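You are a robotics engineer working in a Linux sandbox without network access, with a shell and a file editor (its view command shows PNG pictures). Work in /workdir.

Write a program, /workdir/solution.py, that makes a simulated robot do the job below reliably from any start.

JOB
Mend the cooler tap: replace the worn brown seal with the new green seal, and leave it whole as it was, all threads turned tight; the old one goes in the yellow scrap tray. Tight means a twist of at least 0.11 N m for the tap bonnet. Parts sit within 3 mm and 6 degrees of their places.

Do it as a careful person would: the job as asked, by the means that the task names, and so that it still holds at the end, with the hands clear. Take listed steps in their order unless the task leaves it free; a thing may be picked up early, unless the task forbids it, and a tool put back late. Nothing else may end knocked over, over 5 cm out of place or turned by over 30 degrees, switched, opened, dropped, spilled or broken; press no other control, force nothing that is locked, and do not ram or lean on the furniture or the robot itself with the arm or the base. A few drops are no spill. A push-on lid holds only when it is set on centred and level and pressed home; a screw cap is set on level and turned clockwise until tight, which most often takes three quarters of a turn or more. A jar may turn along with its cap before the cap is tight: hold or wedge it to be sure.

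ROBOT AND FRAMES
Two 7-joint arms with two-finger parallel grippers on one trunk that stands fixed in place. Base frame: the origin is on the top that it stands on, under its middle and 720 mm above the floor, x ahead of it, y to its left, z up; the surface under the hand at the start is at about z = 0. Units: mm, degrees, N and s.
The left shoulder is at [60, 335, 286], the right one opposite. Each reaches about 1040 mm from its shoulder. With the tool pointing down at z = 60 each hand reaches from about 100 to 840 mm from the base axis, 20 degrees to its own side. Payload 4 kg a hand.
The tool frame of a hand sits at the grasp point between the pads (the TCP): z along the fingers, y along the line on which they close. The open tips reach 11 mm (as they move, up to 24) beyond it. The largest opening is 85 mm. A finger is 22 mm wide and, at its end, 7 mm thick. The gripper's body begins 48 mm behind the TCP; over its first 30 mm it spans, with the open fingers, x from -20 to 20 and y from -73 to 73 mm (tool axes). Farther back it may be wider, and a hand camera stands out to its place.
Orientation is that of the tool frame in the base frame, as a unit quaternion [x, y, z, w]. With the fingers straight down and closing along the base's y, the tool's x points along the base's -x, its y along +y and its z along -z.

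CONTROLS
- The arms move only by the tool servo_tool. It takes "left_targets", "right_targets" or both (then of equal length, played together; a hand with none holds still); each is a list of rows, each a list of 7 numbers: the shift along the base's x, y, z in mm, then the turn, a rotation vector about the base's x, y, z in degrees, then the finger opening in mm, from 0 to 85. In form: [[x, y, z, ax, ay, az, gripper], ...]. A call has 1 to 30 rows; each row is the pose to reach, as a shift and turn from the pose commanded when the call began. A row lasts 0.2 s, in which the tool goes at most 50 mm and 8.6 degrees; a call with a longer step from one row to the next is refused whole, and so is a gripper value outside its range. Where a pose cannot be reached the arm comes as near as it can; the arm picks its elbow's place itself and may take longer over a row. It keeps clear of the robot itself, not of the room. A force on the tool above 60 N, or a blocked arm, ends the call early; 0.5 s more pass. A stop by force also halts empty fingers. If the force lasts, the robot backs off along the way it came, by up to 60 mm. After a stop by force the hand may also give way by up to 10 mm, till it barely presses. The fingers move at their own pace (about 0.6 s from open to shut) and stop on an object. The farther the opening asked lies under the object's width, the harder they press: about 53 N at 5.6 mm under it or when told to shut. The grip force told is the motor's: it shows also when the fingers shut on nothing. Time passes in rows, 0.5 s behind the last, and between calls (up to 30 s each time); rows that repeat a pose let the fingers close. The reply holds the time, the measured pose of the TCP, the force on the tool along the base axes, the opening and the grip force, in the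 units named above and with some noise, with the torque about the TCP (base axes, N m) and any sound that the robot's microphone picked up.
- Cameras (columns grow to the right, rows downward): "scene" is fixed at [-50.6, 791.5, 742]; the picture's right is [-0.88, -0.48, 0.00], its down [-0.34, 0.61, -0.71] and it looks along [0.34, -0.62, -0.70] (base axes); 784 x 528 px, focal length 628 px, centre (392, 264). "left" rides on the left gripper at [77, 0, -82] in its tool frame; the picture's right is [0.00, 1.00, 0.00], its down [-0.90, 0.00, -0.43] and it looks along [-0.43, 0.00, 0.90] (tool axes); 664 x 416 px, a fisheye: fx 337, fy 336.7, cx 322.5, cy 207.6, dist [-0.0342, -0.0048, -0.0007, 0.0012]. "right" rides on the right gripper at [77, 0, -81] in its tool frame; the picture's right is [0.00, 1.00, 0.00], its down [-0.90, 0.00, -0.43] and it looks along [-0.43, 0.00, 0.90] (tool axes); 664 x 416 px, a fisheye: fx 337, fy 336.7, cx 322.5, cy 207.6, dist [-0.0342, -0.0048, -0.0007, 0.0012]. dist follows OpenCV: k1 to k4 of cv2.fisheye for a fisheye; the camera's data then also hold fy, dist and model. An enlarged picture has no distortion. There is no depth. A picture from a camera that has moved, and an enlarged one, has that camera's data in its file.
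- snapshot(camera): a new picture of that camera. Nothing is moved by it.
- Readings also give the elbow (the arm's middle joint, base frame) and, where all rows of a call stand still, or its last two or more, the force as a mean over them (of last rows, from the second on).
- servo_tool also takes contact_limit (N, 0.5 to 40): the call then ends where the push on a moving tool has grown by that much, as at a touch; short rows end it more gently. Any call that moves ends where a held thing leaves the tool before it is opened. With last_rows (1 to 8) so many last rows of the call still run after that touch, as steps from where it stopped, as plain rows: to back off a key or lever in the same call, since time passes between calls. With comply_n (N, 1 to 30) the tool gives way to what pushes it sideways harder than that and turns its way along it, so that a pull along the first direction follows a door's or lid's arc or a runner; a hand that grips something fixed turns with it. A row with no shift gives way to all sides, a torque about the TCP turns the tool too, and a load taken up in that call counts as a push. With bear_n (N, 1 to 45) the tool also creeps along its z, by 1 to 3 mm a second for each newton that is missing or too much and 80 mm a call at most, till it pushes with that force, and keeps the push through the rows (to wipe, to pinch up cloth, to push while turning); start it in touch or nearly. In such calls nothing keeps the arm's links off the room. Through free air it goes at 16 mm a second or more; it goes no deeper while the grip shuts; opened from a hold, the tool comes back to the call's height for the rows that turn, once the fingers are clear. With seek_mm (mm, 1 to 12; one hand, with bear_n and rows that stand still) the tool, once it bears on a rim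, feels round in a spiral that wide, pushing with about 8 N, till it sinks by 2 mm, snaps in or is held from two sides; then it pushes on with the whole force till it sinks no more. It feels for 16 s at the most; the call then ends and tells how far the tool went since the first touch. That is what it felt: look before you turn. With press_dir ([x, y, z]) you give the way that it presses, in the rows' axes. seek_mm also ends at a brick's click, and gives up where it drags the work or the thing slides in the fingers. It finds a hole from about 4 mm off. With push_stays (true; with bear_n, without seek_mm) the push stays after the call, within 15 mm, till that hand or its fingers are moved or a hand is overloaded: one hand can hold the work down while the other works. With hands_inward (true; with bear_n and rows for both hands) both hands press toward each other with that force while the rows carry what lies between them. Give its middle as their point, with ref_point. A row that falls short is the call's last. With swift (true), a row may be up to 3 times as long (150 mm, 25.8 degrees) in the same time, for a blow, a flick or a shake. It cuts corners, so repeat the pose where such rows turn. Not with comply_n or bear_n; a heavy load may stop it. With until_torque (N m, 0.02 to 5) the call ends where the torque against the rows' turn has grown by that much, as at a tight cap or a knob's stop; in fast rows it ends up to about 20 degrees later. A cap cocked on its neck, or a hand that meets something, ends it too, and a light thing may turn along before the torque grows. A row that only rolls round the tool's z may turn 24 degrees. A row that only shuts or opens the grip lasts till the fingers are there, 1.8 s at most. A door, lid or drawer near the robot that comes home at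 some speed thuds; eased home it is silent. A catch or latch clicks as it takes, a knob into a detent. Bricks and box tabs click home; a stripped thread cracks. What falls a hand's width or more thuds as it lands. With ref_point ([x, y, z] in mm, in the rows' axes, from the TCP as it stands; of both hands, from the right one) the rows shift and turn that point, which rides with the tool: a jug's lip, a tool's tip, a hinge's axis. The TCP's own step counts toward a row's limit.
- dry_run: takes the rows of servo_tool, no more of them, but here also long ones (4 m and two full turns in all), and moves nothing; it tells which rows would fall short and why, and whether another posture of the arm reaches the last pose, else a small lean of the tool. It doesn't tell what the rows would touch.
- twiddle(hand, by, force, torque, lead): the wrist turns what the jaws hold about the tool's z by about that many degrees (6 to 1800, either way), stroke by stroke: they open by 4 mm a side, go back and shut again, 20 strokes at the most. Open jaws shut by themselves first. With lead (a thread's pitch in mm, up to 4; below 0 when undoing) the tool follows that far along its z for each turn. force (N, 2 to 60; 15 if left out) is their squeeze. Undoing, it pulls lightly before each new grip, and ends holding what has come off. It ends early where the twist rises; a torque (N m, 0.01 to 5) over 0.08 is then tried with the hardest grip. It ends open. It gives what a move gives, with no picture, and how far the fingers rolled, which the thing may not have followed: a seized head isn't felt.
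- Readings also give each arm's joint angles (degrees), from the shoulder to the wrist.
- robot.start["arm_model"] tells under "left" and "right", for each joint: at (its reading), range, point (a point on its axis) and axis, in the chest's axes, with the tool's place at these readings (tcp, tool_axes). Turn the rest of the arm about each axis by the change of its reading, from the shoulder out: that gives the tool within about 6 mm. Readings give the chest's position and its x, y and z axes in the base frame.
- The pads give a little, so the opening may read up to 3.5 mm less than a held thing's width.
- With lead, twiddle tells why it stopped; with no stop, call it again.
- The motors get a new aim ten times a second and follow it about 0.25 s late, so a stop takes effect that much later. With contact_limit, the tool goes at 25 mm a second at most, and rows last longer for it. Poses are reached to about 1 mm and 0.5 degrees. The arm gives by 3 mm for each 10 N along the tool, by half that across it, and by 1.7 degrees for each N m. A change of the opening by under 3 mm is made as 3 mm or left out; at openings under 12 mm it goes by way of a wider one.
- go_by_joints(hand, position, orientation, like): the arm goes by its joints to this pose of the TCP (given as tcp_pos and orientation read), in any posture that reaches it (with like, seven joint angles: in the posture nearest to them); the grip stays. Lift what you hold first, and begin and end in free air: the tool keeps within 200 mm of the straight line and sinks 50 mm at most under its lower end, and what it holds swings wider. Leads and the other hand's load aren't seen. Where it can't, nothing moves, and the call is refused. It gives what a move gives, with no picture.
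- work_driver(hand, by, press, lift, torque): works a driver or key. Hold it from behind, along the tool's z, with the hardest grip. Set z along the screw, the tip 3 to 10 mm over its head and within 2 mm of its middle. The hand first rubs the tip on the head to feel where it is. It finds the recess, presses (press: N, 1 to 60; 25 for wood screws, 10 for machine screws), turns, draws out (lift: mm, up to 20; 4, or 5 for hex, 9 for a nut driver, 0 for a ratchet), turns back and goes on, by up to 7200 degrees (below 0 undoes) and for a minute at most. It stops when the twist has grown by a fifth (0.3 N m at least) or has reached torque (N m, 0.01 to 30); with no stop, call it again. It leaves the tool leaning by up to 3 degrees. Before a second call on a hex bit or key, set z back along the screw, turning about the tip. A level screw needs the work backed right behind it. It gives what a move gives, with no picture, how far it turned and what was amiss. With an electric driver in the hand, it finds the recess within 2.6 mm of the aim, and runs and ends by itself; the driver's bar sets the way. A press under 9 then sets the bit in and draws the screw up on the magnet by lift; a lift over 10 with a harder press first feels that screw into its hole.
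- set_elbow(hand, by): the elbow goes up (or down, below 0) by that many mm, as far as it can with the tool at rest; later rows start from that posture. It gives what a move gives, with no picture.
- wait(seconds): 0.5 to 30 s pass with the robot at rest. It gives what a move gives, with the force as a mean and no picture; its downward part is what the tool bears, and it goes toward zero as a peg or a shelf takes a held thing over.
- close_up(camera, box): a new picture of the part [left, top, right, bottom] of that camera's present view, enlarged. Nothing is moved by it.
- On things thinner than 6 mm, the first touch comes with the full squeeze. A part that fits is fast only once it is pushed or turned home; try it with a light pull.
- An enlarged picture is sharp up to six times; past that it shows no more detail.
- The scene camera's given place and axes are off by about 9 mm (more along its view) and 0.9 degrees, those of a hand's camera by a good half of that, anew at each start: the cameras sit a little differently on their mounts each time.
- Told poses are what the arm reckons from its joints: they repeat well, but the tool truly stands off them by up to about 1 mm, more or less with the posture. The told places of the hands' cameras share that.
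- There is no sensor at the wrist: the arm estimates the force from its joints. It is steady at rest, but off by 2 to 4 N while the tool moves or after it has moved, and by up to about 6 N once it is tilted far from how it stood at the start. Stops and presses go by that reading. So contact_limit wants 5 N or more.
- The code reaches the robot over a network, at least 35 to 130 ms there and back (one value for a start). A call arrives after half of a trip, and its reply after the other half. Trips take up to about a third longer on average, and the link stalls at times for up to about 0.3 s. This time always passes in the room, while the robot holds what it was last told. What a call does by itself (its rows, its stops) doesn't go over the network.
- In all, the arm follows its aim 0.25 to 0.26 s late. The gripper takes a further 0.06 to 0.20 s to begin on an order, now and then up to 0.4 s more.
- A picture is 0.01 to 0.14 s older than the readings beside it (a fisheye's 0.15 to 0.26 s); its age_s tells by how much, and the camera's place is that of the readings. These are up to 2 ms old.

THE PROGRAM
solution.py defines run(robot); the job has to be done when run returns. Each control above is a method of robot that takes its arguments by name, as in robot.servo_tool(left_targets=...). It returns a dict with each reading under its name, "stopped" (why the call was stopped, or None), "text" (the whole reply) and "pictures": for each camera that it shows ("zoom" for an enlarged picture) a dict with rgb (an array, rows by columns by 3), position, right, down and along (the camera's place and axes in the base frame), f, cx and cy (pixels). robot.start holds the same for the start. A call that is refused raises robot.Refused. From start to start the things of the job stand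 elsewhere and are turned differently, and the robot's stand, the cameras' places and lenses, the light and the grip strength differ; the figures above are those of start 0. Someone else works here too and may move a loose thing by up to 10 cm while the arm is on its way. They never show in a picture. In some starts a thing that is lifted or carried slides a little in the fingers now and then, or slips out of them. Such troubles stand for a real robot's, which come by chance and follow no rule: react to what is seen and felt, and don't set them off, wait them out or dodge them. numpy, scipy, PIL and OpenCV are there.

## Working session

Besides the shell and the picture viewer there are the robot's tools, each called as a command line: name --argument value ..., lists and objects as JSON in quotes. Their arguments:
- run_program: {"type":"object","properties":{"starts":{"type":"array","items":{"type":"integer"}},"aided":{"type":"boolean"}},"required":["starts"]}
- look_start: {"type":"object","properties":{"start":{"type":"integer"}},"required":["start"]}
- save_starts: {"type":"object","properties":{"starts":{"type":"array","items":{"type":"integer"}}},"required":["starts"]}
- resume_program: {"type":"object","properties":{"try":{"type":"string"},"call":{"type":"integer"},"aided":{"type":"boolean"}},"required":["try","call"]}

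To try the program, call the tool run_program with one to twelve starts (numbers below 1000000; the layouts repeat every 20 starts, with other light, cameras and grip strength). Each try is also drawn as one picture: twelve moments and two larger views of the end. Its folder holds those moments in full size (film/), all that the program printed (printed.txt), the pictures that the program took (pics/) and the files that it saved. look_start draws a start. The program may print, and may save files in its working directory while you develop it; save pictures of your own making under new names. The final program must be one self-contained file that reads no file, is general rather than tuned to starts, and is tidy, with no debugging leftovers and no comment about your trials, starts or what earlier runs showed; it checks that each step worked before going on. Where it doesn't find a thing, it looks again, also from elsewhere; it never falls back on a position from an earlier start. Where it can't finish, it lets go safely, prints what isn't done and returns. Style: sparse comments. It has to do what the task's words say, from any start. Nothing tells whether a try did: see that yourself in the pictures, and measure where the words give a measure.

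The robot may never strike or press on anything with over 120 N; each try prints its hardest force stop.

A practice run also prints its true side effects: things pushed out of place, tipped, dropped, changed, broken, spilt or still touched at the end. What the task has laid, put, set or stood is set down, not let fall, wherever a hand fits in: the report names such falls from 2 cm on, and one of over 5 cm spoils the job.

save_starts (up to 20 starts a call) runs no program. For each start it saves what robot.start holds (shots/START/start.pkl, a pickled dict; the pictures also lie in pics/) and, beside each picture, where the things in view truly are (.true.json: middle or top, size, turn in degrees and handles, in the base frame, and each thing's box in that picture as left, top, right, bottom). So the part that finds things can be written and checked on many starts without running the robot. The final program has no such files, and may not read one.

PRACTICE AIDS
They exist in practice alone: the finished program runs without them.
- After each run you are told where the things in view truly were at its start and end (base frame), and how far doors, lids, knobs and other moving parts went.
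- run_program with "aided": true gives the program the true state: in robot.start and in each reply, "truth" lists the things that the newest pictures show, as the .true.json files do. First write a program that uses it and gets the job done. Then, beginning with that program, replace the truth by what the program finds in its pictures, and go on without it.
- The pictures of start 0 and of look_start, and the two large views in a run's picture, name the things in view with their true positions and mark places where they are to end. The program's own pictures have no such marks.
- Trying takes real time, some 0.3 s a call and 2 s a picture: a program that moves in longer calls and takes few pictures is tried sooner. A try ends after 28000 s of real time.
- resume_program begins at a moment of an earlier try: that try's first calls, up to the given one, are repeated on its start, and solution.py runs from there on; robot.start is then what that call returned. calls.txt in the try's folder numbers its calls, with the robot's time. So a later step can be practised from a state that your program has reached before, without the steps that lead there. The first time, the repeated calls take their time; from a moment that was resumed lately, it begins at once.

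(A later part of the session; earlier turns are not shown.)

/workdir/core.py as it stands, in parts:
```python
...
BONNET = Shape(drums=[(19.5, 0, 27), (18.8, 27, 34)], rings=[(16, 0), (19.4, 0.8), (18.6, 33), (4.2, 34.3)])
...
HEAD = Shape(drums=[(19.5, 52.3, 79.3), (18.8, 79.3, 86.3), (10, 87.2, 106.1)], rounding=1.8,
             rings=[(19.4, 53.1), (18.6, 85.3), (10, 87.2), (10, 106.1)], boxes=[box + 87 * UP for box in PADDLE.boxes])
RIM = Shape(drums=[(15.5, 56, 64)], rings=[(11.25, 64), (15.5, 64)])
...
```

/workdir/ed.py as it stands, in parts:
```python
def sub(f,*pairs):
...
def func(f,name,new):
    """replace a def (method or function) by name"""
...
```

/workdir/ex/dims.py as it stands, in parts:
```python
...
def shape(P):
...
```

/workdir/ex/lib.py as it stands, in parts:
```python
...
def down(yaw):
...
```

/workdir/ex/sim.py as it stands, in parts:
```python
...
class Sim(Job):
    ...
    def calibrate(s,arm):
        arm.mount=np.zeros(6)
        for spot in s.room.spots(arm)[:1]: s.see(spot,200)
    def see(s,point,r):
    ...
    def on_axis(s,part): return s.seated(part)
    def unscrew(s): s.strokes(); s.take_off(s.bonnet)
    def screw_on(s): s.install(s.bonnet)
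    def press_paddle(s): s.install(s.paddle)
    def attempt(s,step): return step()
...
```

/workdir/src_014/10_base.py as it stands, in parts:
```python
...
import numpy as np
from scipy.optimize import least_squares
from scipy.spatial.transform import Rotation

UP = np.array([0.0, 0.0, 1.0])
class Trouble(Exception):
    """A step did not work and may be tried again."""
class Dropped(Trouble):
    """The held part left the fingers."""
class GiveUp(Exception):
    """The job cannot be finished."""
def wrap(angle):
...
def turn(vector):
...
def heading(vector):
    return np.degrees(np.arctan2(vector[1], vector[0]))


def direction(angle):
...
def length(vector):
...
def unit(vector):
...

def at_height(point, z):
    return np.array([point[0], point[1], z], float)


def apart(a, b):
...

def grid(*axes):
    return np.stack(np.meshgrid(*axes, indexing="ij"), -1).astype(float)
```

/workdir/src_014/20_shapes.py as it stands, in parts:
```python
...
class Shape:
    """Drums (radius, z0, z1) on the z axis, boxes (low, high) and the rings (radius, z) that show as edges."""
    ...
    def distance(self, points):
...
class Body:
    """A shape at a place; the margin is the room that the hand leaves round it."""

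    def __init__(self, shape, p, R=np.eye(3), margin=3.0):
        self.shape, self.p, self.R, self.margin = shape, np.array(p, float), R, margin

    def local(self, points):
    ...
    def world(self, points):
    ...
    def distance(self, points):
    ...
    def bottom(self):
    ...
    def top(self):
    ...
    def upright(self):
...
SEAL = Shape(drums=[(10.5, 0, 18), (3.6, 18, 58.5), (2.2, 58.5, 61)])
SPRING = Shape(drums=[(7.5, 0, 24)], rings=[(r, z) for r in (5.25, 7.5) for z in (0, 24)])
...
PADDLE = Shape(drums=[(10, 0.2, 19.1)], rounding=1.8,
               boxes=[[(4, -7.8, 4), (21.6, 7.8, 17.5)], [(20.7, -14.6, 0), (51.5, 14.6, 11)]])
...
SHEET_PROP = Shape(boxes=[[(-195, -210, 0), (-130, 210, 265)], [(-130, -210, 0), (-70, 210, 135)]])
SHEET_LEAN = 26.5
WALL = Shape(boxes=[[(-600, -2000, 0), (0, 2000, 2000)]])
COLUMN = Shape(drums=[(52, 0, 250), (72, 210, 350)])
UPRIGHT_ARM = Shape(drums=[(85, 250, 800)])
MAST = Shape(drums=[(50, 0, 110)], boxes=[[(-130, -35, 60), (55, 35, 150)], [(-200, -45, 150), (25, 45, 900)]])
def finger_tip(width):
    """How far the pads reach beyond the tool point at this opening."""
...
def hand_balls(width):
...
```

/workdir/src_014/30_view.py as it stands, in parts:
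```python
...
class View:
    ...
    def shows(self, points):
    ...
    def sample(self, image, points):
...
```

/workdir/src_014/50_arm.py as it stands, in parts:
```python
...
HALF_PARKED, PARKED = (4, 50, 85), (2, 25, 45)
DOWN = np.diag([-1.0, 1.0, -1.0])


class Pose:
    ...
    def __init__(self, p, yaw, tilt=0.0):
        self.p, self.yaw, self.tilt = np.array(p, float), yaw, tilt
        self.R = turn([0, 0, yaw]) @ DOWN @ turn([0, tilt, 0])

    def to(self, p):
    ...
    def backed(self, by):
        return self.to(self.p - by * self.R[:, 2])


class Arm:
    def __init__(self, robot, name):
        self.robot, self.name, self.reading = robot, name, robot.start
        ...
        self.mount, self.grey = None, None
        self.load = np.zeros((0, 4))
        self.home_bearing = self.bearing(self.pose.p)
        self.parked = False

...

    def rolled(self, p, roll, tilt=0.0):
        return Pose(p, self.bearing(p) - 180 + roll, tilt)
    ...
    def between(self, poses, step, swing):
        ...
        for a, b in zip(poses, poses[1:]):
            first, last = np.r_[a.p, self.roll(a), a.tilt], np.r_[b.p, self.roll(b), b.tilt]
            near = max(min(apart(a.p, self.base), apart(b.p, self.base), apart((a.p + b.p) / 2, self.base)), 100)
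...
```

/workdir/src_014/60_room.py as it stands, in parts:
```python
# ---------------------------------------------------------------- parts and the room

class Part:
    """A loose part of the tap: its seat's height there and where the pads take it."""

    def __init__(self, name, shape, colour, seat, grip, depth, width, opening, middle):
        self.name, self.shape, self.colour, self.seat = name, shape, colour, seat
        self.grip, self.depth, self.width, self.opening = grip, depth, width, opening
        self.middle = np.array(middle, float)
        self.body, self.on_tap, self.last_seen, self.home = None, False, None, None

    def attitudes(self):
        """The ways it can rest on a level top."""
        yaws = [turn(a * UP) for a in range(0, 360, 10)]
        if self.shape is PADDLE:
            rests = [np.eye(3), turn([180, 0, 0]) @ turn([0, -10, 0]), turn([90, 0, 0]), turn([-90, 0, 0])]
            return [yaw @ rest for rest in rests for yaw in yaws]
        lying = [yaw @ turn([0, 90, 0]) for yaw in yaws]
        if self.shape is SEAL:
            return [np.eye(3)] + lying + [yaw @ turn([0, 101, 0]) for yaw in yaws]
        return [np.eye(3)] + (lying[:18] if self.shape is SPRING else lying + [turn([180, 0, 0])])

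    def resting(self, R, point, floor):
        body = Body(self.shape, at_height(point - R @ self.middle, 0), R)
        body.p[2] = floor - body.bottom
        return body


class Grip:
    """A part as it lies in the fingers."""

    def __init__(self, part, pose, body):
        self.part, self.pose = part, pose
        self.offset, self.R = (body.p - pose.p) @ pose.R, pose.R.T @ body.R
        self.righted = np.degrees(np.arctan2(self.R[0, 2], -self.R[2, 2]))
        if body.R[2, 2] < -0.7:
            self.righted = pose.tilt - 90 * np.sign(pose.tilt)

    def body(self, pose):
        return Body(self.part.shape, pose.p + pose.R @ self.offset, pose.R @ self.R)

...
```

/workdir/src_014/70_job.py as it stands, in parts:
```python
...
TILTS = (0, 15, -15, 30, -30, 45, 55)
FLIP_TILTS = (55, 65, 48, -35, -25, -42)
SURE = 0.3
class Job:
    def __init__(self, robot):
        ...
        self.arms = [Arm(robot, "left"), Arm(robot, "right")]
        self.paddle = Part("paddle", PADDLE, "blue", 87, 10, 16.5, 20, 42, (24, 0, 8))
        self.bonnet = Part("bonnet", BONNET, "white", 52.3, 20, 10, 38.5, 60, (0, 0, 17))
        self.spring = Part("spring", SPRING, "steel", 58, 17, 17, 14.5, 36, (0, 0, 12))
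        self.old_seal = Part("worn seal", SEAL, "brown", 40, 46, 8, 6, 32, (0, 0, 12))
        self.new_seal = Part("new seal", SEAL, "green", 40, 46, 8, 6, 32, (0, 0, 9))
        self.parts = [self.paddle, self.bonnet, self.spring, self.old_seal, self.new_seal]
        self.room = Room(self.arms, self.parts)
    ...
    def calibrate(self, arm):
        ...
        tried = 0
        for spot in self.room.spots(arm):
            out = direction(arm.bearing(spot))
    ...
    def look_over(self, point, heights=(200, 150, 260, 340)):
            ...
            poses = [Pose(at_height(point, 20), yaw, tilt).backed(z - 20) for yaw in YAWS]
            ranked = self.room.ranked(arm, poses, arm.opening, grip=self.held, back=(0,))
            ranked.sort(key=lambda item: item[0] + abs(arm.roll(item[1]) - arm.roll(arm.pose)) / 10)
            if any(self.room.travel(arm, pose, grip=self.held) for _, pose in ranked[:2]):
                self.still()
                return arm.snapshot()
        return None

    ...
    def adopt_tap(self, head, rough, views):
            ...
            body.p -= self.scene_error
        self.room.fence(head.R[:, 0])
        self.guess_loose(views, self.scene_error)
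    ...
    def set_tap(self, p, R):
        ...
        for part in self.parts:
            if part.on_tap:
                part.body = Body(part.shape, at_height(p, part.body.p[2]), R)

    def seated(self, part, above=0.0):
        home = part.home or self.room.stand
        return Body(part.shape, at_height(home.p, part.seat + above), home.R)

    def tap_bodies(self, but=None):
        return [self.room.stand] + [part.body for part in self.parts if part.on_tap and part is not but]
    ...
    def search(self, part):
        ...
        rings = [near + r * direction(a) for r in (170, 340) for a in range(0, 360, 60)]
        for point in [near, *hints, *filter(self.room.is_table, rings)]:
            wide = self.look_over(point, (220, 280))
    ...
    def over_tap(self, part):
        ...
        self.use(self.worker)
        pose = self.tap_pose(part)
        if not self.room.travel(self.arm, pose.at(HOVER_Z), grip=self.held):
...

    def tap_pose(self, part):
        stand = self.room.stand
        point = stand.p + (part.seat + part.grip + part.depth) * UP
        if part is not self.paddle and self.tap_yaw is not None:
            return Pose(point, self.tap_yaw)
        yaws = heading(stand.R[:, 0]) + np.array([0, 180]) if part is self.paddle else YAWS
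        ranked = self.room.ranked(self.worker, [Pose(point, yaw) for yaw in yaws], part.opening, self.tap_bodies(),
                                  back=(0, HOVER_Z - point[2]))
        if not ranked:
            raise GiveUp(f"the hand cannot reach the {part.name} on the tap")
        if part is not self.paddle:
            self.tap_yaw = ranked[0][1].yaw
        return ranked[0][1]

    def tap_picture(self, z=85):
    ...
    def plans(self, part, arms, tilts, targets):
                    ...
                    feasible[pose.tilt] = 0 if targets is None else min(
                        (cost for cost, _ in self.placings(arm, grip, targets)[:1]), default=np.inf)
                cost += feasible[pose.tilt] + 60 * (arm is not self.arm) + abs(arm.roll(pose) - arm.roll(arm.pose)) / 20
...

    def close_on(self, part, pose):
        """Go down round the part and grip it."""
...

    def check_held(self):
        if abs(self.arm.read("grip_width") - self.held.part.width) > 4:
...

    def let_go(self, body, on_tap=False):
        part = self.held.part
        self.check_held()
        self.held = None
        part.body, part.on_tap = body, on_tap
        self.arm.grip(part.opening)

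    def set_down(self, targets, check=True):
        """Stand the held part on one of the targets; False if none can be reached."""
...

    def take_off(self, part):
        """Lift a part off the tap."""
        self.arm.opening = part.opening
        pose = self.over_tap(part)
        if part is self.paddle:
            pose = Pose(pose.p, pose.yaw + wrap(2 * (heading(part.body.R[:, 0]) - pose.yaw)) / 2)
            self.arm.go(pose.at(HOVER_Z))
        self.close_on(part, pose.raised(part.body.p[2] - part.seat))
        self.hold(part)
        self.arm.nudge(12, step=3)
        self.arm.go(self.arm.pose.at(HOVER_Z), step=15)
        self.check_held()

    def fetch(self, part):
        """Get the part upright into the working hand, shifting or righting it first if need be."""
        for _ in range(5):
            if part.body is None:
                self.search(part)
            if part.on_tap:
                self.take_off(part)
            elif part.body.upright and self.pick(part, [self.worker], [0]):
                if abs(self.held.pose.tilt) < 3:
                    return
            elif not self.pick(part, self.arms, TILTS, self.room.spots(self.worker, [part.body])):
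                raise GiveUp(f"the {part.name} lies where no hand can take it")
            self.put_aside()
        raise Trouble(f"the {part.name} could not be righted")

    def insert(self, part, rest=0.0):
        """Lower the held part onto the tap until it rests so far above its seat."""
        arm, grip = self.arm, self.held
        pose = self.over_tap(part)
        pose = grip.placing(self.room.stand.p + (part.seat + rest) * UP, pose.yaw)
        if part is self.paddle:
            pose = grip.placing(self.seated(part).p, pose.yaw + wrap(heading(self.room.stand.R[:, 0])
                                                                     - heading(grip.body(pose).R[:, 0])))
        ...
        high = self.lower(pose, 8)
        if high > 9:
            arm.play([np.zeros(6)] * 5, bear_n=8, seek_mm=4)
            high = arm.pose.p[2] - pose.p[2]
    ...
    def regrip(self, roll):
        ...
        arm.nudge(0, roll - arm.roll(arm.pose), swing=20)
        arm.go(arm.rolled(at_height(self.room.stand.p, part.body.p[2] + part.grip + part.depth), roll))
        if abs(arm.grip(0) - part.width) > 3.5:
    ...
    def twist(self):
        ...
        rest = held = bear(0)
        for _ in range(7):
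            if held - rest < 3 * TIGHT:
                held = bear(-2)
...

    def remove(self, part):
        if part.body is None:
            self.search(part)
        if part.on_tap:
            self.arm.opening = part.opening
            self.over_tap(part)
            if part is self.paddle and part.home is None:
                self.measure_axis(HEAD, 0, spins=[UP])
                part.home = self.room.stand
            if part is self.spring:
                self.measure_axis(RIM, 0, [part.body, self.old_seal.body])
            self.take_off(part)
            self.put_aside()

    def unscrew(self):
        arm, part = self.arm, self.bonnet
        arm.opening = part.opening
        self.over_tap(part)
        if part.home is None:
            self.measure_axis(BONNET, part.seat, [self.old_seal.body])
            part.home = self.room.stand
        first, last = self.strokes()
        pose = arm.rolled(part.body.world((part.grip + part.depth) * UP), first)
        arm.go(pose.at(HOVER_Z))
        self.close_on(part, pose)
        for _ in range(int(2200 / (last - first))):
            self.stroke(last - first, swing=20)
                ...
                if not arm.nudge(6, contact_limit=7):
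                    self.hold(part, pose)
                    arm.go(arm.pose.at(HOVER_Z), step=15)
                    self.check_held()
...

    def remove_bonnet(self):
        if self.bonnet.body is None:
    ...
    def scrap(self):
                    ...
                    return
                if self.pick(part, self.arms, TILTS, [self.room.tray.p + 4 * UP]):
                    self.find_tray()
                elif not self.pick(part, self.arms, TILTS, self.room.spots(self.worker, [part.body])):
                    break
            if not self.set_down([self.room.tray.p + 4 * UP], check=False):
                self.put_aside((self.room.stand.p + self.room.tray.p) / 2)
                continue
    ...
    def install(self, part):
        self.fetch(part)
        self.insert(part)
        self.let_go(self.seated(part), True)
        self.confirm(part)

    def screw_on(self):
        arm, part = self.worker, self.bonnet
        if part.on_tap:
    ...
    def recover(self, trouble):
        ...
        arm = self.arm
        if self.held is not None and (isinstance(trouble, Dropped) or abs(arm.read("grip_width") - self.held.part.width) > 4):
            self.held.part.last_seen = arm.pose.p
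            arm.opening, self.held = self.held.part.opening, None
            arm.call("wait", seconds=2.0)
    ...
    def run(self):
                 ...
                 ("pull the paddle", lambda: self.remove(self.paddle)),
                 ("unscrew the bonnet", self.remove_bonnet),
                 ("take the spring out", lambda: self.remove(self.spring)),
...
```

View /workdir/m0.png

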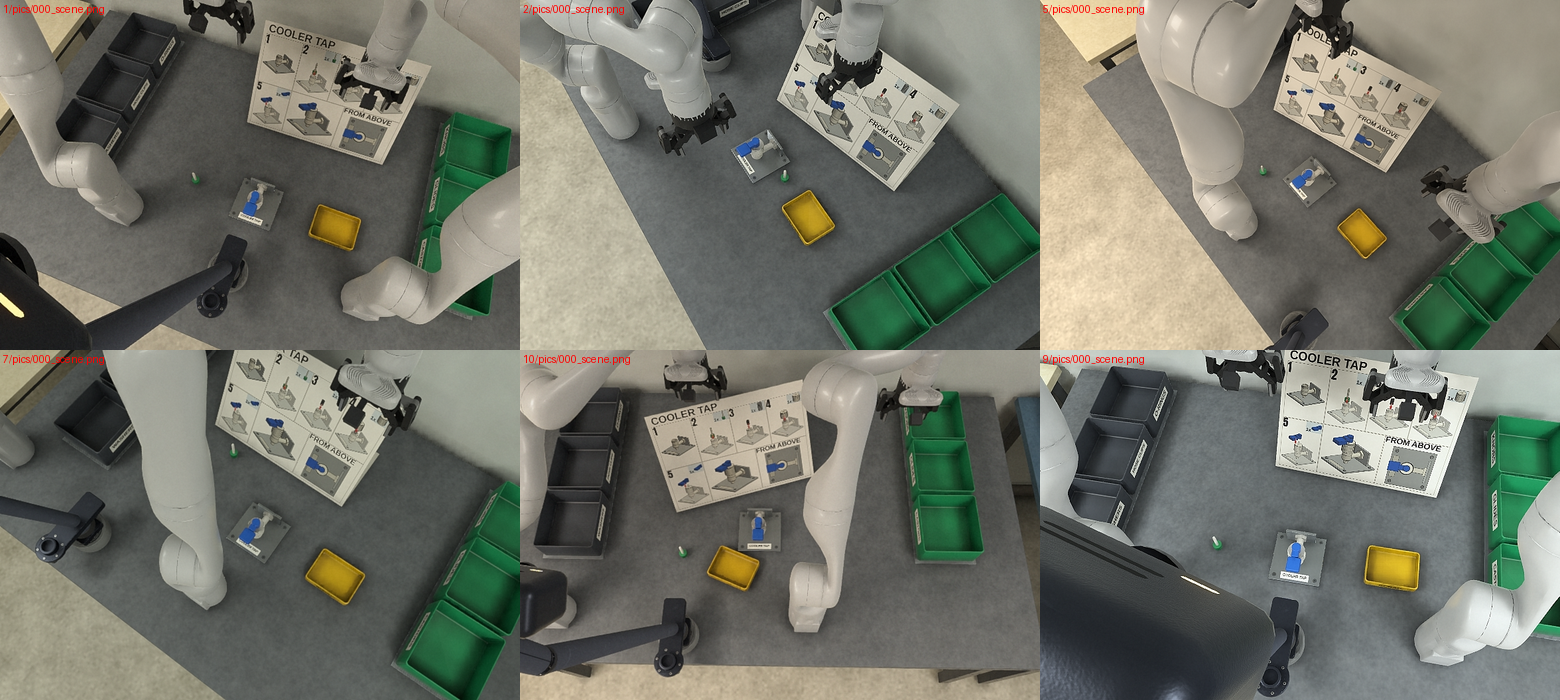

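```bash
cd /workdir && python3 - <<'E'
from ed import *
sub('10_base.py',
'''from scipy.optimize import least_squares
''','''from scipy.optimize import least_squares
from scipy.sparse.csgraph import dijkstra
''',
'''    return np.degrees(np.arctan2(vector[1], vector[0]))
''','''    return np.degrees(np.arctan2(vector[..., 1], vector[..., 0]))
''',
'''def at_height(point, z):''','''def angle_between(a, b):
    return np.degrees(np.arccos(np.clip((unit(a) * unit(b)).sum(-1), -1, 1)))


def at_height(point, z):''')

sub('20_shapes.py',
'''    def __init__(self, shape, p, R=np.eye(3), margin=3.0):''','''    def __init__(self, shape, p, R=np.eye(3), margin=2.0):''',
'''WALL = Shape(boxes=[[(-600, -2000, 0), (0, 2000, 2000)]])
''','''WALL = Shape(boxes=[[(-600, -2000, 0), (0, 2000, 2000)]])
BINS = Shape(boxes=[[(-600, 430, 0), (120, 800, 92)], [(-600, -800, 0), (120, -430, 92)]])
''')

sub('50_arm.py',
'''        self.R = turn([0, 0, yaw]) @ DOWN @ turn([0, tilt, 0])
''','''        (c, s, _), (ct, st, _) = direction(yaw), direction(tilt)
        self.R = np.array([[-ct * c, -s, -st * c], [-ct * s, c, -st * s], [st, 0, -ct]])
''',
'''DOWN = np.diag([-1.0, 1.0, -1.0])
''','',
'''        return self.to(self.p - by * self.R[:, 2])
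''','''        return self.to(self.p - by * self.R[:, 2])

    def near(self, other, distance, angle):
        return length(self.p - other.p) < distance and abs(wrap(self.yaw - other.yaw)) + abs(self.tilt - other.tilt) < angle
''',
'''        self.load = np.zeros((0, 4))
''','')
func('50_arm.py','strain','''
    def posture(self, p, R):
        """For tool poses with the elbow up: how awkward they are (infinite out of reach) and points on the forearm."""
        along, across = R[..., 2], R[..., 1]
        wrist = p - WRIST * along
        reach = wrist - at_height(self.base, SHOULDER_Z)
        span = length(reach)
        lean, bend = self.fold(length(reach[:, :2]), reach[:, 2])
        slope = np.radians(lean + bend)[:, None]
        forearm = np.sin(slope) * unit(reach * [1, 1, 0]) + np.cos(slope) * UP
        flex = angle_between(forearm, along)
        roll = np.maximum(angle_between(np.cross(along, forearm), across), abs(wrap(heading(across) + 90 - self.bearing(p))))
        excess = np.maximum([(span - 660) / 4, 2 * (8 - lean), (roll - 100) / 2, flex - 100], 0).sum(0)
        reached = (262 < span) & (span < 729) & (15 < flex) & (flex < 112) & (roll < 152) & (lean > -25) & (reach[:, 0] > -60)
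        strain = np.where(reached, excess + roll / 20 + angle_between(along, -UP) / 2, np.inf)
        return strain, wrist[:, None] - np.array([[80.0], [160.0], [240.0]]) * forearm[:, None]
''')

open('src/60_room.py','w').write('''# ---------------------------------------------------------------- parts and the room

YAWS = range(0, 360, 15)
TIP_BEYOND, TIP_CLEAR = 7.0, 2.5


class Part:
    """A loose part of the tap.

    Upright, the tool point takes it at the height grip, where it is so wide; else the pads take it at its middle.
    """

    def __init__(self, name, shape, colour, seat, grip, depth, width, middle, girth):
        self.name, self.shape, self.colour, self.seat = name, shape, colour, seat
        self.grip, self.depth, self.width, self.opening = grip, depth, width, width + 23
        self.middle, self.girth = np.array(middle, float), girth
        self.body, self.on_tap, self.last_seen, self.home = None, False, None, None
        self.failed = []

    def attitudes(self):
        """The ways it can rest on a level top."""
        yaws = [turn(a * UP) for a in range(0, 360, 10)]
        if self.shape is PADDLE:
            rests = [np.eye(3), turn([180, 0, 0]) @ turn([0, -10, 0]), turn([90, 0, 0]), turn([-90, 0, 0])]
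            return [yaw @ rest for rest in rests for yaw in yaws]
        lying = [yaw @ turn([0, 90, 0]) for yaw in yaws]
        if self.shape is SEAL:
            return [np.eye(3)] + lying + [yaw @ turn([0, 101, 0]) for yaw in yaws]
        return [np.eye(3)] + (lying[:18] if self.shape is SPRING else lying + [turn([180, 0, 0])])

    def resting(self, R, point, floor):
        body = Body(self.shape, at_height(point - R @ self.middle, 0), R)
        body.p[2] = floor - body.bottom
        return body

    def grips(self, body, tilts, righting=False):
        """Ways to take it as it rests; righting ones set it down a quarter turn nearer to upright."""
        if body.upright:
            yaws = heading(body.R[:, 0]) + np.array([0, 180]) if self.shape is PADDLE else YAWS
            poses = [Pose(body.world((self.grip - self.depth) * UP), yaw, tilt) for yaw in yaws for tilt in tilts]
            return [Grip(self, body, pose.backed(self.depth), self.width).cleared() for pose in poses]
        overturned = body.R[2, 2] < -0.7
        lean = heading(body.R[:, 1 if overturned else 2])
        grips = []
        for yaw, tilt in itertools.product(YAWS if overturned and self.shape is not PADDLE else (lean, lean + 180), tilts):
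            pose = Pose(body.world(self.middle), yaw, tilt).backed(finger_tip(self.girth) - TIP_BEYOND)
            grip = Grip(self, body, pose, self.girth)
            if righting:
                grip.tilt = tilt - 90 * np.sign(tilt) if overturned else np.degrees(np.arctan2(grip.R[0, 2], -grip.R[2, 2]))
            if abs(grip.tilt) < 85:
                grips.append(grip.cleared())
        return grips


class Grip:
    """A part as it lies in the fingers: the pose that takes it and the tool's tilt that sets it down."""

    def __init__(self, part, body, pose, width, tilt=None):
        self.part, self.width, self.opening = part, width, min(width + 23, 85)
        self.tilt = pose.tilt if tilt is None else tilt
        self.pose, self.R, self.offset = pose, pose.R.T @ body.R, (body.p - pose.p) @ pose.R

    def body(self, pose):
        return Body(self.part.shape, pose.p + pose.R @ self.offset, pose.R @ self.R)

    def cleared(self):
        """Shift the grip till the finger tips miss the table, both in taking the part and in setting it down."""
        for pose in (Pose(np.zeros(3), 0, self.tilt), self.pose):
            corner = pose.p[2] + pose.R[2, 2] * finger_tip(self.width) - 11 * abs(pose.R[2, 0])
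            shift = pose.R[2] * max(self.body(pose).bottom + TIP_CLEAR - corner, 0)
            self.pose, self.offset = self.pose.to(self.pose.p + self.pose.R @ shift), self.offset - shift
        return self

    def placing(self, point, yaw):
        """The tool pose that rests the part on the point."""
        pose = Pose(np.zeros(3), yaw, self.tilt)
        body = self.body(pose)
        middle = body.p if body.upright else body.world(self.part.shape.hull).mean(0)
        return pose.to(point - at_height(middle, body.bottom))

    def balls(self):
        points = self.part.shape.hull @ self.R.T + self.offset
        return np.c_[points, np.full(len(points), 6.0)]


class Room:
    """What stands where, and how the hands get about in it."""

    def __init__(self, arms, parts):
        self.arms, self.parts = arms, parts
        self.stand, self.tray, self.leaflet, self.fences = None, None, [], []
        self.cells = grid(np.arange(-100, 1000, 5), np.arange(-900, 900, 5), [0])[:, :, 0]
        self.bare = np.zeros(self.cells.shape[:2], bool)
        self.taken = []
        self.random = np.random.default_rng(0)

    def note_bare(self, view, error=np.zeros(3)):
        points = self.cells + error
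        self.bare |= (view.sample(view.mask("table"), points) > 0.9) & view.shows(points)

    def fence(self):
        """Keep the hands from the bins at the bench's sides, and from the wall behind the leaflet."""
        front = self.stand.R[:, 0]
        back = min(self.leaflet[1].world(SHEET_PROP.hull) @ front) if self.leaflet else self.stand.p @ front - 350
        self.fences = [Body(BINS, self.stand.p, self.stand.R), Body(WALL, back * front, self.stand.R)]

    def things(self, skip=()):
        bodies = [self.stand, self.tray, *(part.body for part in self.parts)]
        return [body for body in bodies if body is not None and body not in skip]

    def furniture(self, arm):
        bodies = [Body(MAST, at_height(arm.chest, 0), margin=8), *self.leaflet, *self.fences]
        bodies += [Body(COLUMN, other.base, margin=8) for other in self.arms]
        return bodies + [Body(UPRIGHT_ARM, other.base, margin=8) for other in self.arms if other is not arm]

    def floor(self, point):
        """The height of the top under the point: the table, the tap's plate or the tray's bottom."""
        plates = [body for body in (self.stand, self.tray) if body is not None]
        return 4.0 if any(body.shape.distance(body.local(at_height(point, 2))) < 0 for body in plates) else 0.0

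    def cost(self, arm, poses, opening, skip=(), grip=None, leaving=False):
        """How awkward or tight each pose is; infinite where it is out of reach or hits something.

        When leaving, the hand stands at the first pose and may stay as near to a thing as it is there.
        """
        p, R = np.reshape([pose.p for pose in poses], (-1, 3)), np.reshape([pose.R for pose in poses], (-1, 3, 3))
        costs, forearm = arm.posture(p, R)
        if leaving:
            costs[length(p - p[0]) < 20] = 0
        good = np.flatnonzero(np.isfinite(costs))
        if len(good):
            balls = hand_balls(opening) if grip is None else np.vstack([hand_balls(opening), grip.balls()])
            points = np.concatenate([p[good, None] + balls[:, :3] @ R[good].transpose(0, 2, 1), forearm[good]], 1)
            radii = np.r_[balls[:, 3], [50] * 3]
            gaps = [(body.distance(points) - radii).min(1) for body in self.things(skip) + self.furniture(arm)]
            gaps.append((points[..., 2] - radii).min(1))
            for gap in gaps:
                least = min(0, gap[0] - 0.5) if leaving else 0
                costs[good] += np.where(gap < least, np.inf, np.maximum(25 - gap, 0))
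            if leaving:
                costs[good] += np.maximum(85 - gaps[-1], 0)
        return costs

    def access(self, arm, poses, opening, skip=(), back=100):
        """The cost of reaching each pose along the fingers from so far back."""
        steps = np.linspace(0, back, 3)
        return self.cost(arm, [pose.backed(d) for d in steps for pose in poses], opening, skip).reshape(3, -1).max(0)

    def waypoints(self, arm, start, goal):
        """Poses that a way from the start to the goal may pass."""
        poses = [Pose(at_height(a.p, z), b.yaw, b.tilt) for a in (start, goal) for b in (start, goal)
                 for z in (150, 190, 250, 340)]
        ends = np.array([[*pose.p, arm.roll(pose), pose.tilt] for pose in (start, goal)])
        low, high = ends.min(0) - [220, 220, 0, 30, 0], ends.max(0) + [220, 220, 0, 30, 0]
        low[2], high[2] = 130, max(high[2], 260)
        return poses + [arm.rolled(v[:3], v[3], v[4]) for v in self.random.uniform(low, high, (300, 5))]

    def routes(self, arm, goal, grip):
        """Free ways to the goal, each leg checked only when a shortest way would use it."""
        start, width = arm.pose, arm.opening if grip is None else grip.width
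        poses = [start, goal] + self.waypoints(arm, start, goal)
        costs = self.cost(arm, poses, width, grip=grip, leaving=True)
        if not np.isfinite(costs[1]):
            return
        poses, costs = list(itertools.compress(poses, np.isfinite(costs))), costs[np.isfinite(costs)]
        places = np.array([[*pose.p, arm.roll(pose), 2 * pose.tilt] for pose in poses])
        lengths = length(places[:, None] - places) + 40
        weights = lengths * (1 + (costs[:, None] + costs) / 120)
        checked = set()
        for _ in range(400):
            totals, previous = dijkstra(weights, indices=0, return_predecessors=True)
            if not np.isfinite(totals[1]):
                return
            way = [1]
            while way[0]:
                way.insert(0, previous[way[0]])
            legs = [leg for leg in zip(way, way[1:]) if leg not in checked]
            for i, j in legs:
                along = self.cost(arm, [start] + arm.between([poses[i], poses[j]], 15, 8), width, grip=grip, leaving=True)
                weights[i, j] = weights[j, i] = lengths[i, j] * (1 + (along[1:].mean() + along[1:].max()) / 120)
                checked.add((i, j))
            if not legs:
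                yield [poses[i] for i in way[1:]]
                weights[max(zip(way, way[1:]), key=lambda leg: lengths[leg])] = np.inf

    def travel(self, arm, goal, then=(), grip=None):
        """Take the hand to the goal through free air; False if there is no way, or none on from there."""
        if goal.near(arm.pose, 1, 1):
            return True
        for route in itertools.islice(self.routes(arm, goal, grip), 3):
            arm.raise_elbow()
            if arm.can(*route, *then):
                arm.go(*route)
                arm.raise_elbow()
                return True
        return False

    def spots(self, worker, skip=(), near=None):
        """Roomy places on the table where the working arm can grip from above, with their costs, the best first."""
        bare = cv2.morphologyEx(self.bare.astype(np.uint8), cv2.MORPH_CLOSE, np.ones((2, 2)))
        room = 5 * cv2.distanceTransform(bare, cv2.DIST_L2, 5)[::4, ::4].ravel()
        points = self.cells[::4, ::4].reshape(-1, 3)
        costs = apart(points, self.stand.p if near is None else near) / 6
        costs += np.maximum(80 - room, 0) / 3 + 60 * (room < 45) + np.where(apart(points, self.stand.p) > 450, np.inf, 0)
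        for body in self.things(skip):
            gap = body.distance(points + 3 * UP)
            costs += np.where(gap < 45, np.inf, np.maximum(90 - gap, 0))
        for body in self.furniture(worker):
            gap = body.distance(points + 40 * UP)
            costs += np.where(gap < 50, np.inf, np.maximum(150 - gap, 0) / 3)
        for point in self.taken:
            costs[apart(points, point) < 60] = np.inf
        points, costs = points[np.isfinite(costs)], costs[np.isfinite(costs)]
        poses = [worker.rolled(point + 30 * UP, roll) for roll in (-90, -45, 0, 45, 90) for point in points]
        costs += np.sort(self.access(worker, poses, 62, skip, 125).reshape(5, -1), 0)[:2].sum(0)
        spots = []
        for i in np.argsort(costs):
            if np.isfinite(costs[i]) and len(spots) < 30 and all(apart(points[i], spot) > 45 for _, spot in spots):
                spots.append((costs[i], points[i]))
        return spots
''')
E
```

```text
(no output)
```

```bash
cd /workdir && python3 - <<'E'
from ed import *
sub('10_base.py','''def grid(*axes):''','''def cheapest(items, costs):
    """The items whose cost is finite, the cheapest first."""
    return [items[i] for i in np.argsort(costs) if np.isfinite(costs[i])]


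def grid(*axes):''')
sub('60_room.py',
'''        grips = []
        for yaw, tilt in itertools.product(YAWS if overturned and self.shape is not PADDLE else (lean, lean + 180), tilts):
            pose = Pose(body.world(self.middle), yaw, tilt).backed(finger_tip(self.girth) - TIP_BEYOND)
            grip = Grip(self, body, pose, self.girth)
''','''        yaws = YAWS if overturned and self.shape is not PADDLE else (lean, lean + 180)
        ends = [body, Body(self.shape, body.world(2 * self.middle), body.R @ turn([180, 0, 0]))]
        grips = []
        for end, yaw, tilt in itertools.product(ends[:1 + (self.shape is SPRING and righting)], yaws, tilts):
            pose = Pose(body.world(self.middle), yaw, tilt).backed(finger_tip(self.girth) - TIP_BEYOND)
            grip = Grip(self, end, pose, self.girth)
''',
'''        for i in np.argsort(costs):
            if np.isfinite(costs[i]) and len(spots) < 30 and all(apart(points[i], spot) > 45 for _, spot in spots):
                spots.append((costs[i], points[i]))
''','''        for cost, point in cheapest(list(zip(costs, points)), costs):
            if len(spots) < 30 and all(apart(point, spot) > 45 for _, spot in spots):
                spots.append((cost, point))
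''')
J='70_job.py'
sub(J,
'''YAWS = range(0, 360, 15)
''','',
'''FLIP_TILTS = (55, 65, 48, -35, -25, -42)''','''RIGHTING_TILTS = (-20, -30, -40, 50, 60, 70)''',
'''        self.paddle = Part("paddle", PADDLE, "blue", 87, 10, 16.5, 20, 42, (24, 0, 8))
        self.bonnet = Part("bonnet", BONNET, "white", 52.3, 20, 10, 38.5, 60, (0, 0, 17))
        self.spring = Part("spring", SPRING, "steel", 58, 17, 17, 14.5, 36, (0, 0, 12))
        self.old_seal = Part("worn seal", SEAL, "brown", 40, 46, 8, 6, 32, (0, 0, 12))
        self.new_seal = Part("new seal", SEAL, "green", 40, 46, 8, 6, 32, (0, 0, 9))
''','''        self.paddle = Part("paddle", PADDLE, "blue", 87, 26.5, 16.5, 20, (20.7, 0, 7), 61)
        self.bonnet = Part("bonnet", BONNET, "white", 52.3, 30, 10, 38.5, (0, 0, 17), 38.5)
        self.spring = Part("spring", SPRING, "steel", 58, 34, 17, 14.5, (0, 0, 12), 14.5)
        self.old_seal = Part("worn seal", SEAL, "brown", 40, 54, 8, 6, (0, 0, 10), 20.5)
        self.new_seal = Part("new seal", SEAL, "green", 40, 54, 8, 6, (0, 0, 10), 20.5)
''',
'''        for spot in self.room.spots(arm):''','''        for _, spot in self.room.spots(arm):''',
'''            ranked = self.room.ranked(arm, poses, arm.opening, grip=self.held, back=(0,))
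            ranked.sort(key=lambda item: item[0] + abs(arm.roll(item[1]) - arm.roll(arm.pose)) / 10)
            if any(self.room.travel(arm, pose, grip=self.held) for _, pose in ranked[:2]):
                self.still()
                return arm.snapshot()
''','''            costs = self.room.cost(arm, poses, arm.opening, grip=self.held) + arm.rolling(poses)
            if any(self.room.travel(arm, pose, grip=self.held) for pose in cheapest(poses, costs)[:2]):
                self.still()
                return arm.snapshot()
''',
'''        self.room.fence(head.R[:, 0])''','''        self.room.fence()''',
'''*filter(self.room.is_table, rings)]''','''*rings]''',
)
sub('50_arm.py','''    def rolled(self, p, roll, tilt=0.0):''','''    def rolling(self, poses):
        """A small cost for how far the hand has to roll to each pose."""
        return np.abs(np.array([self.roll(pose) for pose in poses]) - self.roll(self.pose)) / 10

    def rolled(self, p, roll, tilt=0.0):''')
func(J,'tap_pose','''
    def tap_pose(self, part):
        stand = self.room.stand
        point = stand.p + (part.seat + part.grip) * UP
        if part is not self.paddle and self.tap_yaw is not None:
            return Pose(point, self.tap_yaw)
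        poses = [Pose(point, yaw) for yaw in (heading(stand.R[:, 0]) + np.array([0, 180]) if part is self.paddle else YAWS)]
        poses = cheapest(poses, self.room.access(self.worker, poses, part.opening, self.tap_bodies(), HOVER_Z - point[2]))
        if not poses:
            raise GiveUp(f"the hand cannot reach the {part.name} on the tap")
        if part is not self.paddle:
            self.tap_yaw = poses[0].yaw
        return poses[0]
''')
func(J,'grasps','')
func(J,'plans','''
    def plans(self, part, arms, grips, spots):
        """The arms and grips that can take the part, and then set it on one of the spots; the best first."""
        plans, costs = [], []
        for arm in arms:
            poses, onward = [grip.pose for grip in grips], {}
            reach = self.room.access(arm, poses, grips[0].opening, [part.body]) + arm.rolling(poses) / 2
            for cost, grip in cheapest(list(zip(reach, grips)), reach):
                if spots is not None and grip.pose.tilt not in onward:
                    onward[grip.pose.tilt] = min((option[0] for option in self.placings(arm, grip, spots)), default=np.inf)
                failures = sum(grip.pose.near(pose, 25, 25) for pose in part.failed)
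                plans.append((arm, grip))
                costs.append(cost + onward.get(grip.pose.tilt, 0) + 60 * (arm is not self.arm) + 60 * failures)
        return cheapest(plans, costs)
''')
func(J,'placings','''
    def placings(self, arm, grip, spots):
        """Costs, spots and poses for setting a gripped part down, the best first."""
        options = [(cost, spot, grip.placing(spot, yaw)) for cost, spot in spots for yaw in YAWS]
        poses = [pose for _, _, pose in options]
        costs = self.room.access(arm, poses, grip.opening, [grip.part.body]) + arm.rolling(poses) + [o[0] for o in options]
        return cheapest([(cost, *option[1:]) for cost, option in zip(costs, options)], costs)

    def ease(self, part, body):
        """The cost of taking the part up again from this rest, on its way to the tap."""
        grips = part.grips(body, [0] if body.upright else RIGHTING_TILTS, righting=True)
        return min(500, *(self.room.access(arm, [grip.pose for grip in grips], grips[0].opening).min()
                          + (arm is not self.worker) * (500 if body.upright else 60) for arm in self.arms))
''')
func(J,'close_on','''
    def close_on(self, grip):
        """Go down round the part and grip it."""
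        arm, part = self.arm, grip.part
        if arm.go(grip.pose, step=5, contact_limit=10) and length(arm.pose.p - grip.pose.p) > 4:
            raise Trouble(f"the fingers met something beside the {part.name}")
        if abs(arm.grip(0) - grip.width) > 3.5:
            arm.grip(grip.opening)
            raise Trouble(f"the fingers missed the {part.name}")
''')
func(J,'hold','''
    def hold(self, grip, pose):
        """Note that the fingers have taken the part, at this pose."""
        part = grip.part
        self.held = Grip(part, grip.body(grip.pose), pose, grip.width, grip.tilt + pose.tilt - grip.pose.tilt)
        part.body, part.on_tap = None, False
''')
func(J,'check_held','''
    def holding(self):
        return abs(self.arm.read("grip_width") - self.held.width) < 4

    def check_held(self):
        if not self.holding():
            raise Dropped(f"the {self.held.part.name} is not in the fingers")
''')
func(J,'pick','''
    def pick(self, part, arms, tilts, spots=None, righting=False):
        """Take a part from the table; False if there is no such grip."""
        for arm, grip in self.plans(part, arms, part.grips(part.body, tilts, righting), spots)[:6]:
            self.use(arm)
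            arm.opening = grip.opening
            if self.room.travel(arm, grip.pose.backed(100), then=[grip.pose]):
                break
        else:
            return False
        part.failed.append(grip.pose)
        grip = self.sight(grip, 15, righting)
        if arm.go(grip.pose.backed(45), step=5, contact_limit=15):
            raise Trouble(f"the hand met something over the {part.name}")
        grip = self.sight(grip, 5, righting)
        arm.settle(grip.pose.backed(45))
        self.close_on(grip)
        self.hold(grip, arm.pose)
        arm.go(grip.pose.raised(14), grip.pose.raised(14).backed(86), step=25)
        self.check_held()
        part.failed.pop()
        return True

    def sight(self, grip, reach, righting):
        """Look at the part again and aim the grip anew."""
        part, before = grip.part, grip.part.body
        part.last_seen = before.world(part.middle)
        self.still()
        part.body = self.recognise(part, self.arm.snapshot(), part.last_seen, reach)
        if part.body is not None and abs(part.body.R[2, 2] - before.R[2, 2]) < 0.4:
            for other in sorted(part.grips(part.body, [grip.pose.tilt], righting),
                                key=lambda other: abs(wrap(other.pose.yaw - grip.pose.yaw)))[:1]:
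                if other.pose.near(grip.pose, 30, 25) \\
                        and self.room.access(self.arm, [other.pose], other.opening, [part.body])[0] < np.inf:
                    return other
        raise Trouble(f"the {part.name} is not as it was")
''')
func(J,'let_go','''
    def let_go(self, body, on_tap=False):
        grip = self.held
        self.check_held()
        self.held = None
        grip.part.body, grip.part.on_tap = body, on_tap
        self.arm.grip(grip.opening)
''')
func(J,'set_down','''
    def set_down(self, spots, check=True):
        """Rest the held part on one of the spots; False if none can be reached."""
        arm, grip = self.arm, self.held
        options = self.placings(arm, grip, spots)[:60]
        for _, spot, pose in sorted(options, key=lambda o: o[0] + self.ease(grip.part, grip.body(o[2])))[:12]:
            if self.room.travel(arm, pose.raised(14).backed(86), then=[pose], grip=grip):
                break
        else:
            return False
        self.room.taken.append(spot)
        if check and not self.is_bare(spot):
            raise Trouble(f"the place for the {grip.part.name} is not free")
        arm.go(pose.raised(18))
        if not -11 < self.lower(pose, 12) < 12:
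            raise Trouble(f"the {grip.part.name} does not meet the table where it should")
        self.let_go(grip.body(pose))
        arm.go(arm.pose.backed(100), step=25)
        self.room.taken.pop()
        return True
''')
func(J,'take_off','''
    def take_off(self, part):
        """Lift a part off the tap."""
        if part is self.bonnet:
            return self.unscrew()
        arm = self.worker
        arm.opening = part.opening
        pose = self.over_tap(part).raised(part.body.p[2] - part.seat)
        if part is self.paddle:
            pose = Pose(pose.p, pose.yaw + wrap(2 * (heading(part.body.R[:, 0]) - pose.yaw)) / 2)
            arm.go(pose.at(HOVER_Z))
        grip = Grip(part, part.body, pose, part.width)
        self.close_on(grip)
        self.hold(grip, arm.pose)
        arm.nudge(12, step=3)
        arm.go(arm.pose.at(HOVER_Z), step=15)
        self.check_held()
''')
func(J,'fetch','''
    def fetch(self, part):
        """Get the part upright into the working hand, shifting or righting it first if need be."""
        for _ in range(7):
            if part.body is None:
                self.search(part)
            if part.on_tap:
                self.take_off(part)
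            elif part.body.upright and self.pick(part, [self.worker], [0]):
                return
            else:
                self.pick_anyhow(part)
            self.put_aside()
        raise Trouble(f"the {part.name} could not be righted")

    def pick_anyhow(self, part):
        """Take up a part that lies badly, if possible so that it is righted in setting it down."""
        spots = self.room.spots(self.worker, [part.body])
        if part.body.upright or not self.pick(part, self.arms, RIGHTING_TILTS, spots, righting=True):
            if not self.pick(part, self.arms, TILTS, spots):
                raise GiveUp(f"the {part.name} lies where no hand can take it")
''')
sub(J,
'''part.body.p[2] + part.grip + part.depth), roll))''','''part.body.p[2] + part.grip), roll))''',
'''        pose = arm.rolled(part.body.world((part.grip + part.depth) * UP), first)
        arm.go(pose.at(HOVER_Z))
        self.close_on(part, pose)
''','''        pose = arm.rolled(part.body.world(part.grip * UP), first)
        arm.go(pose.at(HOVER_Z))
        self.close_on(Grip(part, part.body, pose, part.width))
''',
'''                    self.hold(part, pose)
''','''                    self.hold(Grip(part, part.body, pose, part.width), pose)
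''',
'''                if self.pick(part, self.arms, TILTS, [self.room.tray.p + 4 * UP]):
                    self.find_tray()
                elif not self.pick(part, self.arms, TILTS, self.room.spots(self.worker, [part.body])):
                    break
            if not self.set_down([self.room.tray.p + 4 * UP], check=False):
''','''                if self.pick(part, self.arms, TILTS, [(0, self.room.tray.p + 4 * UP)]):
                    self.find_tray()
                else:
                    self.pick_anyhow(part)
            if not self.set_down([(0, self.room.tray.p + 4 * UP)], check=False):
''',
'''        if high > 9:
            arm.play([np.zeros(6)] * 5, bear_n=8, seek_mm=4)''','''        if high > 9 or part is self.bonnet:
            arm.play([np.zeros(6)] * 5, bear_n=8, seek_mm=4)''',
'''        if part.on_tap:
            self.unscrew()
            self.put_aside()
        self.fetch(part)
        self.insert(part, THREAD)
        self.let_go(self.seated(part, THREAD), True)
        first, last = self.strokes()
''','''        self.fetch(part)
        self.insert(part, THREAD)
        first, last = self.strokes()
        start = min(first - arm.roll(arm.pose), -30)
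        arm.nudge(0, start, bear_n=6, until_torque=0.35)
        self.let_go(self.seated(part, THREAD + PITCH * start / 360), True)
''',
'''(isinstance(trouble, Dropped) or abs(arm.read("grip_width") - self.held.part.width) > 4):''','''(isinstance(trouble, Dropped) or not self.holding()):''',
'''            arm.opening, self.held = self.held.part.opening, None''','''            arm.opening, self.held = self.held.opening, None''',
'''        for _ in range(7):
            try:''','''        for _ in range(14):
            try:''',
)
func(J,'remove_bonnet','')
func(J,'remove','''
    def remove(self, part):
        if part.body is None:
            self.search(part)
        if part.on_tap:
            self.arm.opening = part.opening
            self.over_tap(part)
            if part is self.spring:
                self.measure_axis(RIM, 0, [part.body, self.old_seal.body])
            elif part.home is None:
                if part is self.paddle:
                    self.measure_axis(HEAD, 0, spins=[UP])
                else:
                    self.measure_axis(BONNET, part.seat, [self.old_seal.body])
                part.home = self.room.stand
            self.take_off(part)
            self.put_aside()
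''')
sub(J,'''        if part.home is None:
            self.measure_axis(BONNET, part.seat, [self.old_seal.body])
            part.home = self.room.stand
        first, last''','''        first, last''',
'''("unscrew the bonnet", self.remove_bonnet)''','''("unscrew the bonnet", lambda: self.remove(self.bonnet))''')
E
python3 build.py && python3 - <<'E'
s=open('/workdir/ex/sim.py').read()
a=s.index('    def close_on'); b=s.index('    def let_go')
s=s[:a]+'''    def close_on(s,grip):
        pose,part=grip.pose,grip.part
        s.arm.go(pose); s.robot.width=grip.width; s.arm.grip(0); s.true.pop(part,None); s.moves.append(('pick',part.name,s.arm.name,pose.p.round(),round(s.arm.roll(pose)),round(pose.tilt)))
'''+s[b:]
s=s.replace("for spot in s.room.spots(arm)[:1]","for _,spot in s.room.spots(arm)[:1]")
s=s.replace("    def unscrew(s): s.strokes(); s.take_off(s.bonnet)\n","""    def unscrew(s):
        s.strokes(); s.arm.opening=60; pose=s.over_tap(s.bonnet); g=Grip(s.bonnet,s.bonnet.body,pose,38.5); s.close_on(g); s.hold(g,pose); s.arm.go(pose.at(150))
""")
s=s.replace("Pool(8)","Pool(2)")
open('/workdir/ex/sim.py','w').write(s)
E
time OMP_NUM_THREADS=1 python3 ex/sim.py 2>&1 | tail -30
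```

```text
0 right ok 9s 18 [([140, 158], 0), ([420, 20], 0), ([380, -40], 0), ([258, 80], 0), ([380, 100], 30)] ['r30']
1 right ok 9s 18 [([300, 160], 0), ([320, 260], 0), ([340, -100], 0), ([340, -200], 0), ([208, -220], -15)] ['r-15']
2 right ok 8s 16 [([360, -220], 0), ([480, -180], 0), ([200, -60], 0), ([570, -42], 0)] []
3 right ok 9s 16 [([360, -220], 0), ([480, -180], 0), ([200, -60], 0), ([570, -42], 0)] []
4 right ok 9s 18 [([140, 158], 0), ([420, 20], 0), ([380, -40], 0), ([258, 80], 0), ([140, 40], -30)] ['r-30']
5 right ok 9s 18 [([160, 158], 0), ([460, 20], 0), ([160, 20], 0), ([308, 80], 0), ([420, 180], 15)] ['r15']
6 right ok 11s 18 [([160, 158], 0), ([160, 20], 0), ([440, -20], 0), ([308, 80], 0), ([200, 200], 15)] ['r15']
7 left ok 11s 18 [([240, -200], 0), ([260, -140], 0), ([140, -160], 0), ([340, -220], 0), ([258, -570], 0)] ['r0']
8 right ok 11s 18 [([180, 158], 0), ([460, 0], 0), ([160, 40], 0), ([308, 80], 0), ([200, -60], -15)] ['r-15']
9 left ok 12s 18 [([340, 200], 0), ([340, -100], 0), ([340, 80], 0), ([208, -220], 0), ([420, 260], -15)] ['l-15']
10 left ok 7s 16 [([260, -338], 0), ([260, 100], 0), ([320, -40], 0), ([183, -132], 0)] []
11 right ok 10s 16 [([360, -220], 0), ([480, -180], 0), ([600, -200], 0), ([570, -42], 0)] []
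12 right ok 10s 16 [([480, -180], 0), ([360, -280], 0), ([200, -60], 0), ([570, -42], 0)] []
13 right ok 10s 16 [([360, -220], 0), ([480, -180], 0), ([200, 60], 0), ([570, -42], 0)] []
14 right ok 7s 18 [([140, 158], 0), ([160, -40], 0), ([340, -40], 0), ([258, 80], 0), ([140, 60], -30)] ['r-30']
15 right ok 7s 16 [([140, 98], 0), ([180, 0], 0), ([280, -40], 0), ([308, 80], 0)] []
16 right ok 9s 16 [([480, -180], 0), ([200, -60], 0), ([220, 80], 0), ([570, -42], 0)] []
17 left ok 9s 18 [([340, 200], 0), ([340, 80], 0), ([400, 280], 0), ([208, -220], 0), ([500, 260], -15)] ['l-15']
18 right ok 8s 16 [([360, -220], 0), ([480, -180], 0), ([600, -200], 0), ([570, -42], 0)] []
19 right ok 9s 18 [([160, 158], 0), ([180, 20], 0), ([420, 200], 0), ([308, 80], 0), ([200, 200], 30)] ['r30']
real	1m34.233s
user	2m57.096s
sys	0m4.832s
```

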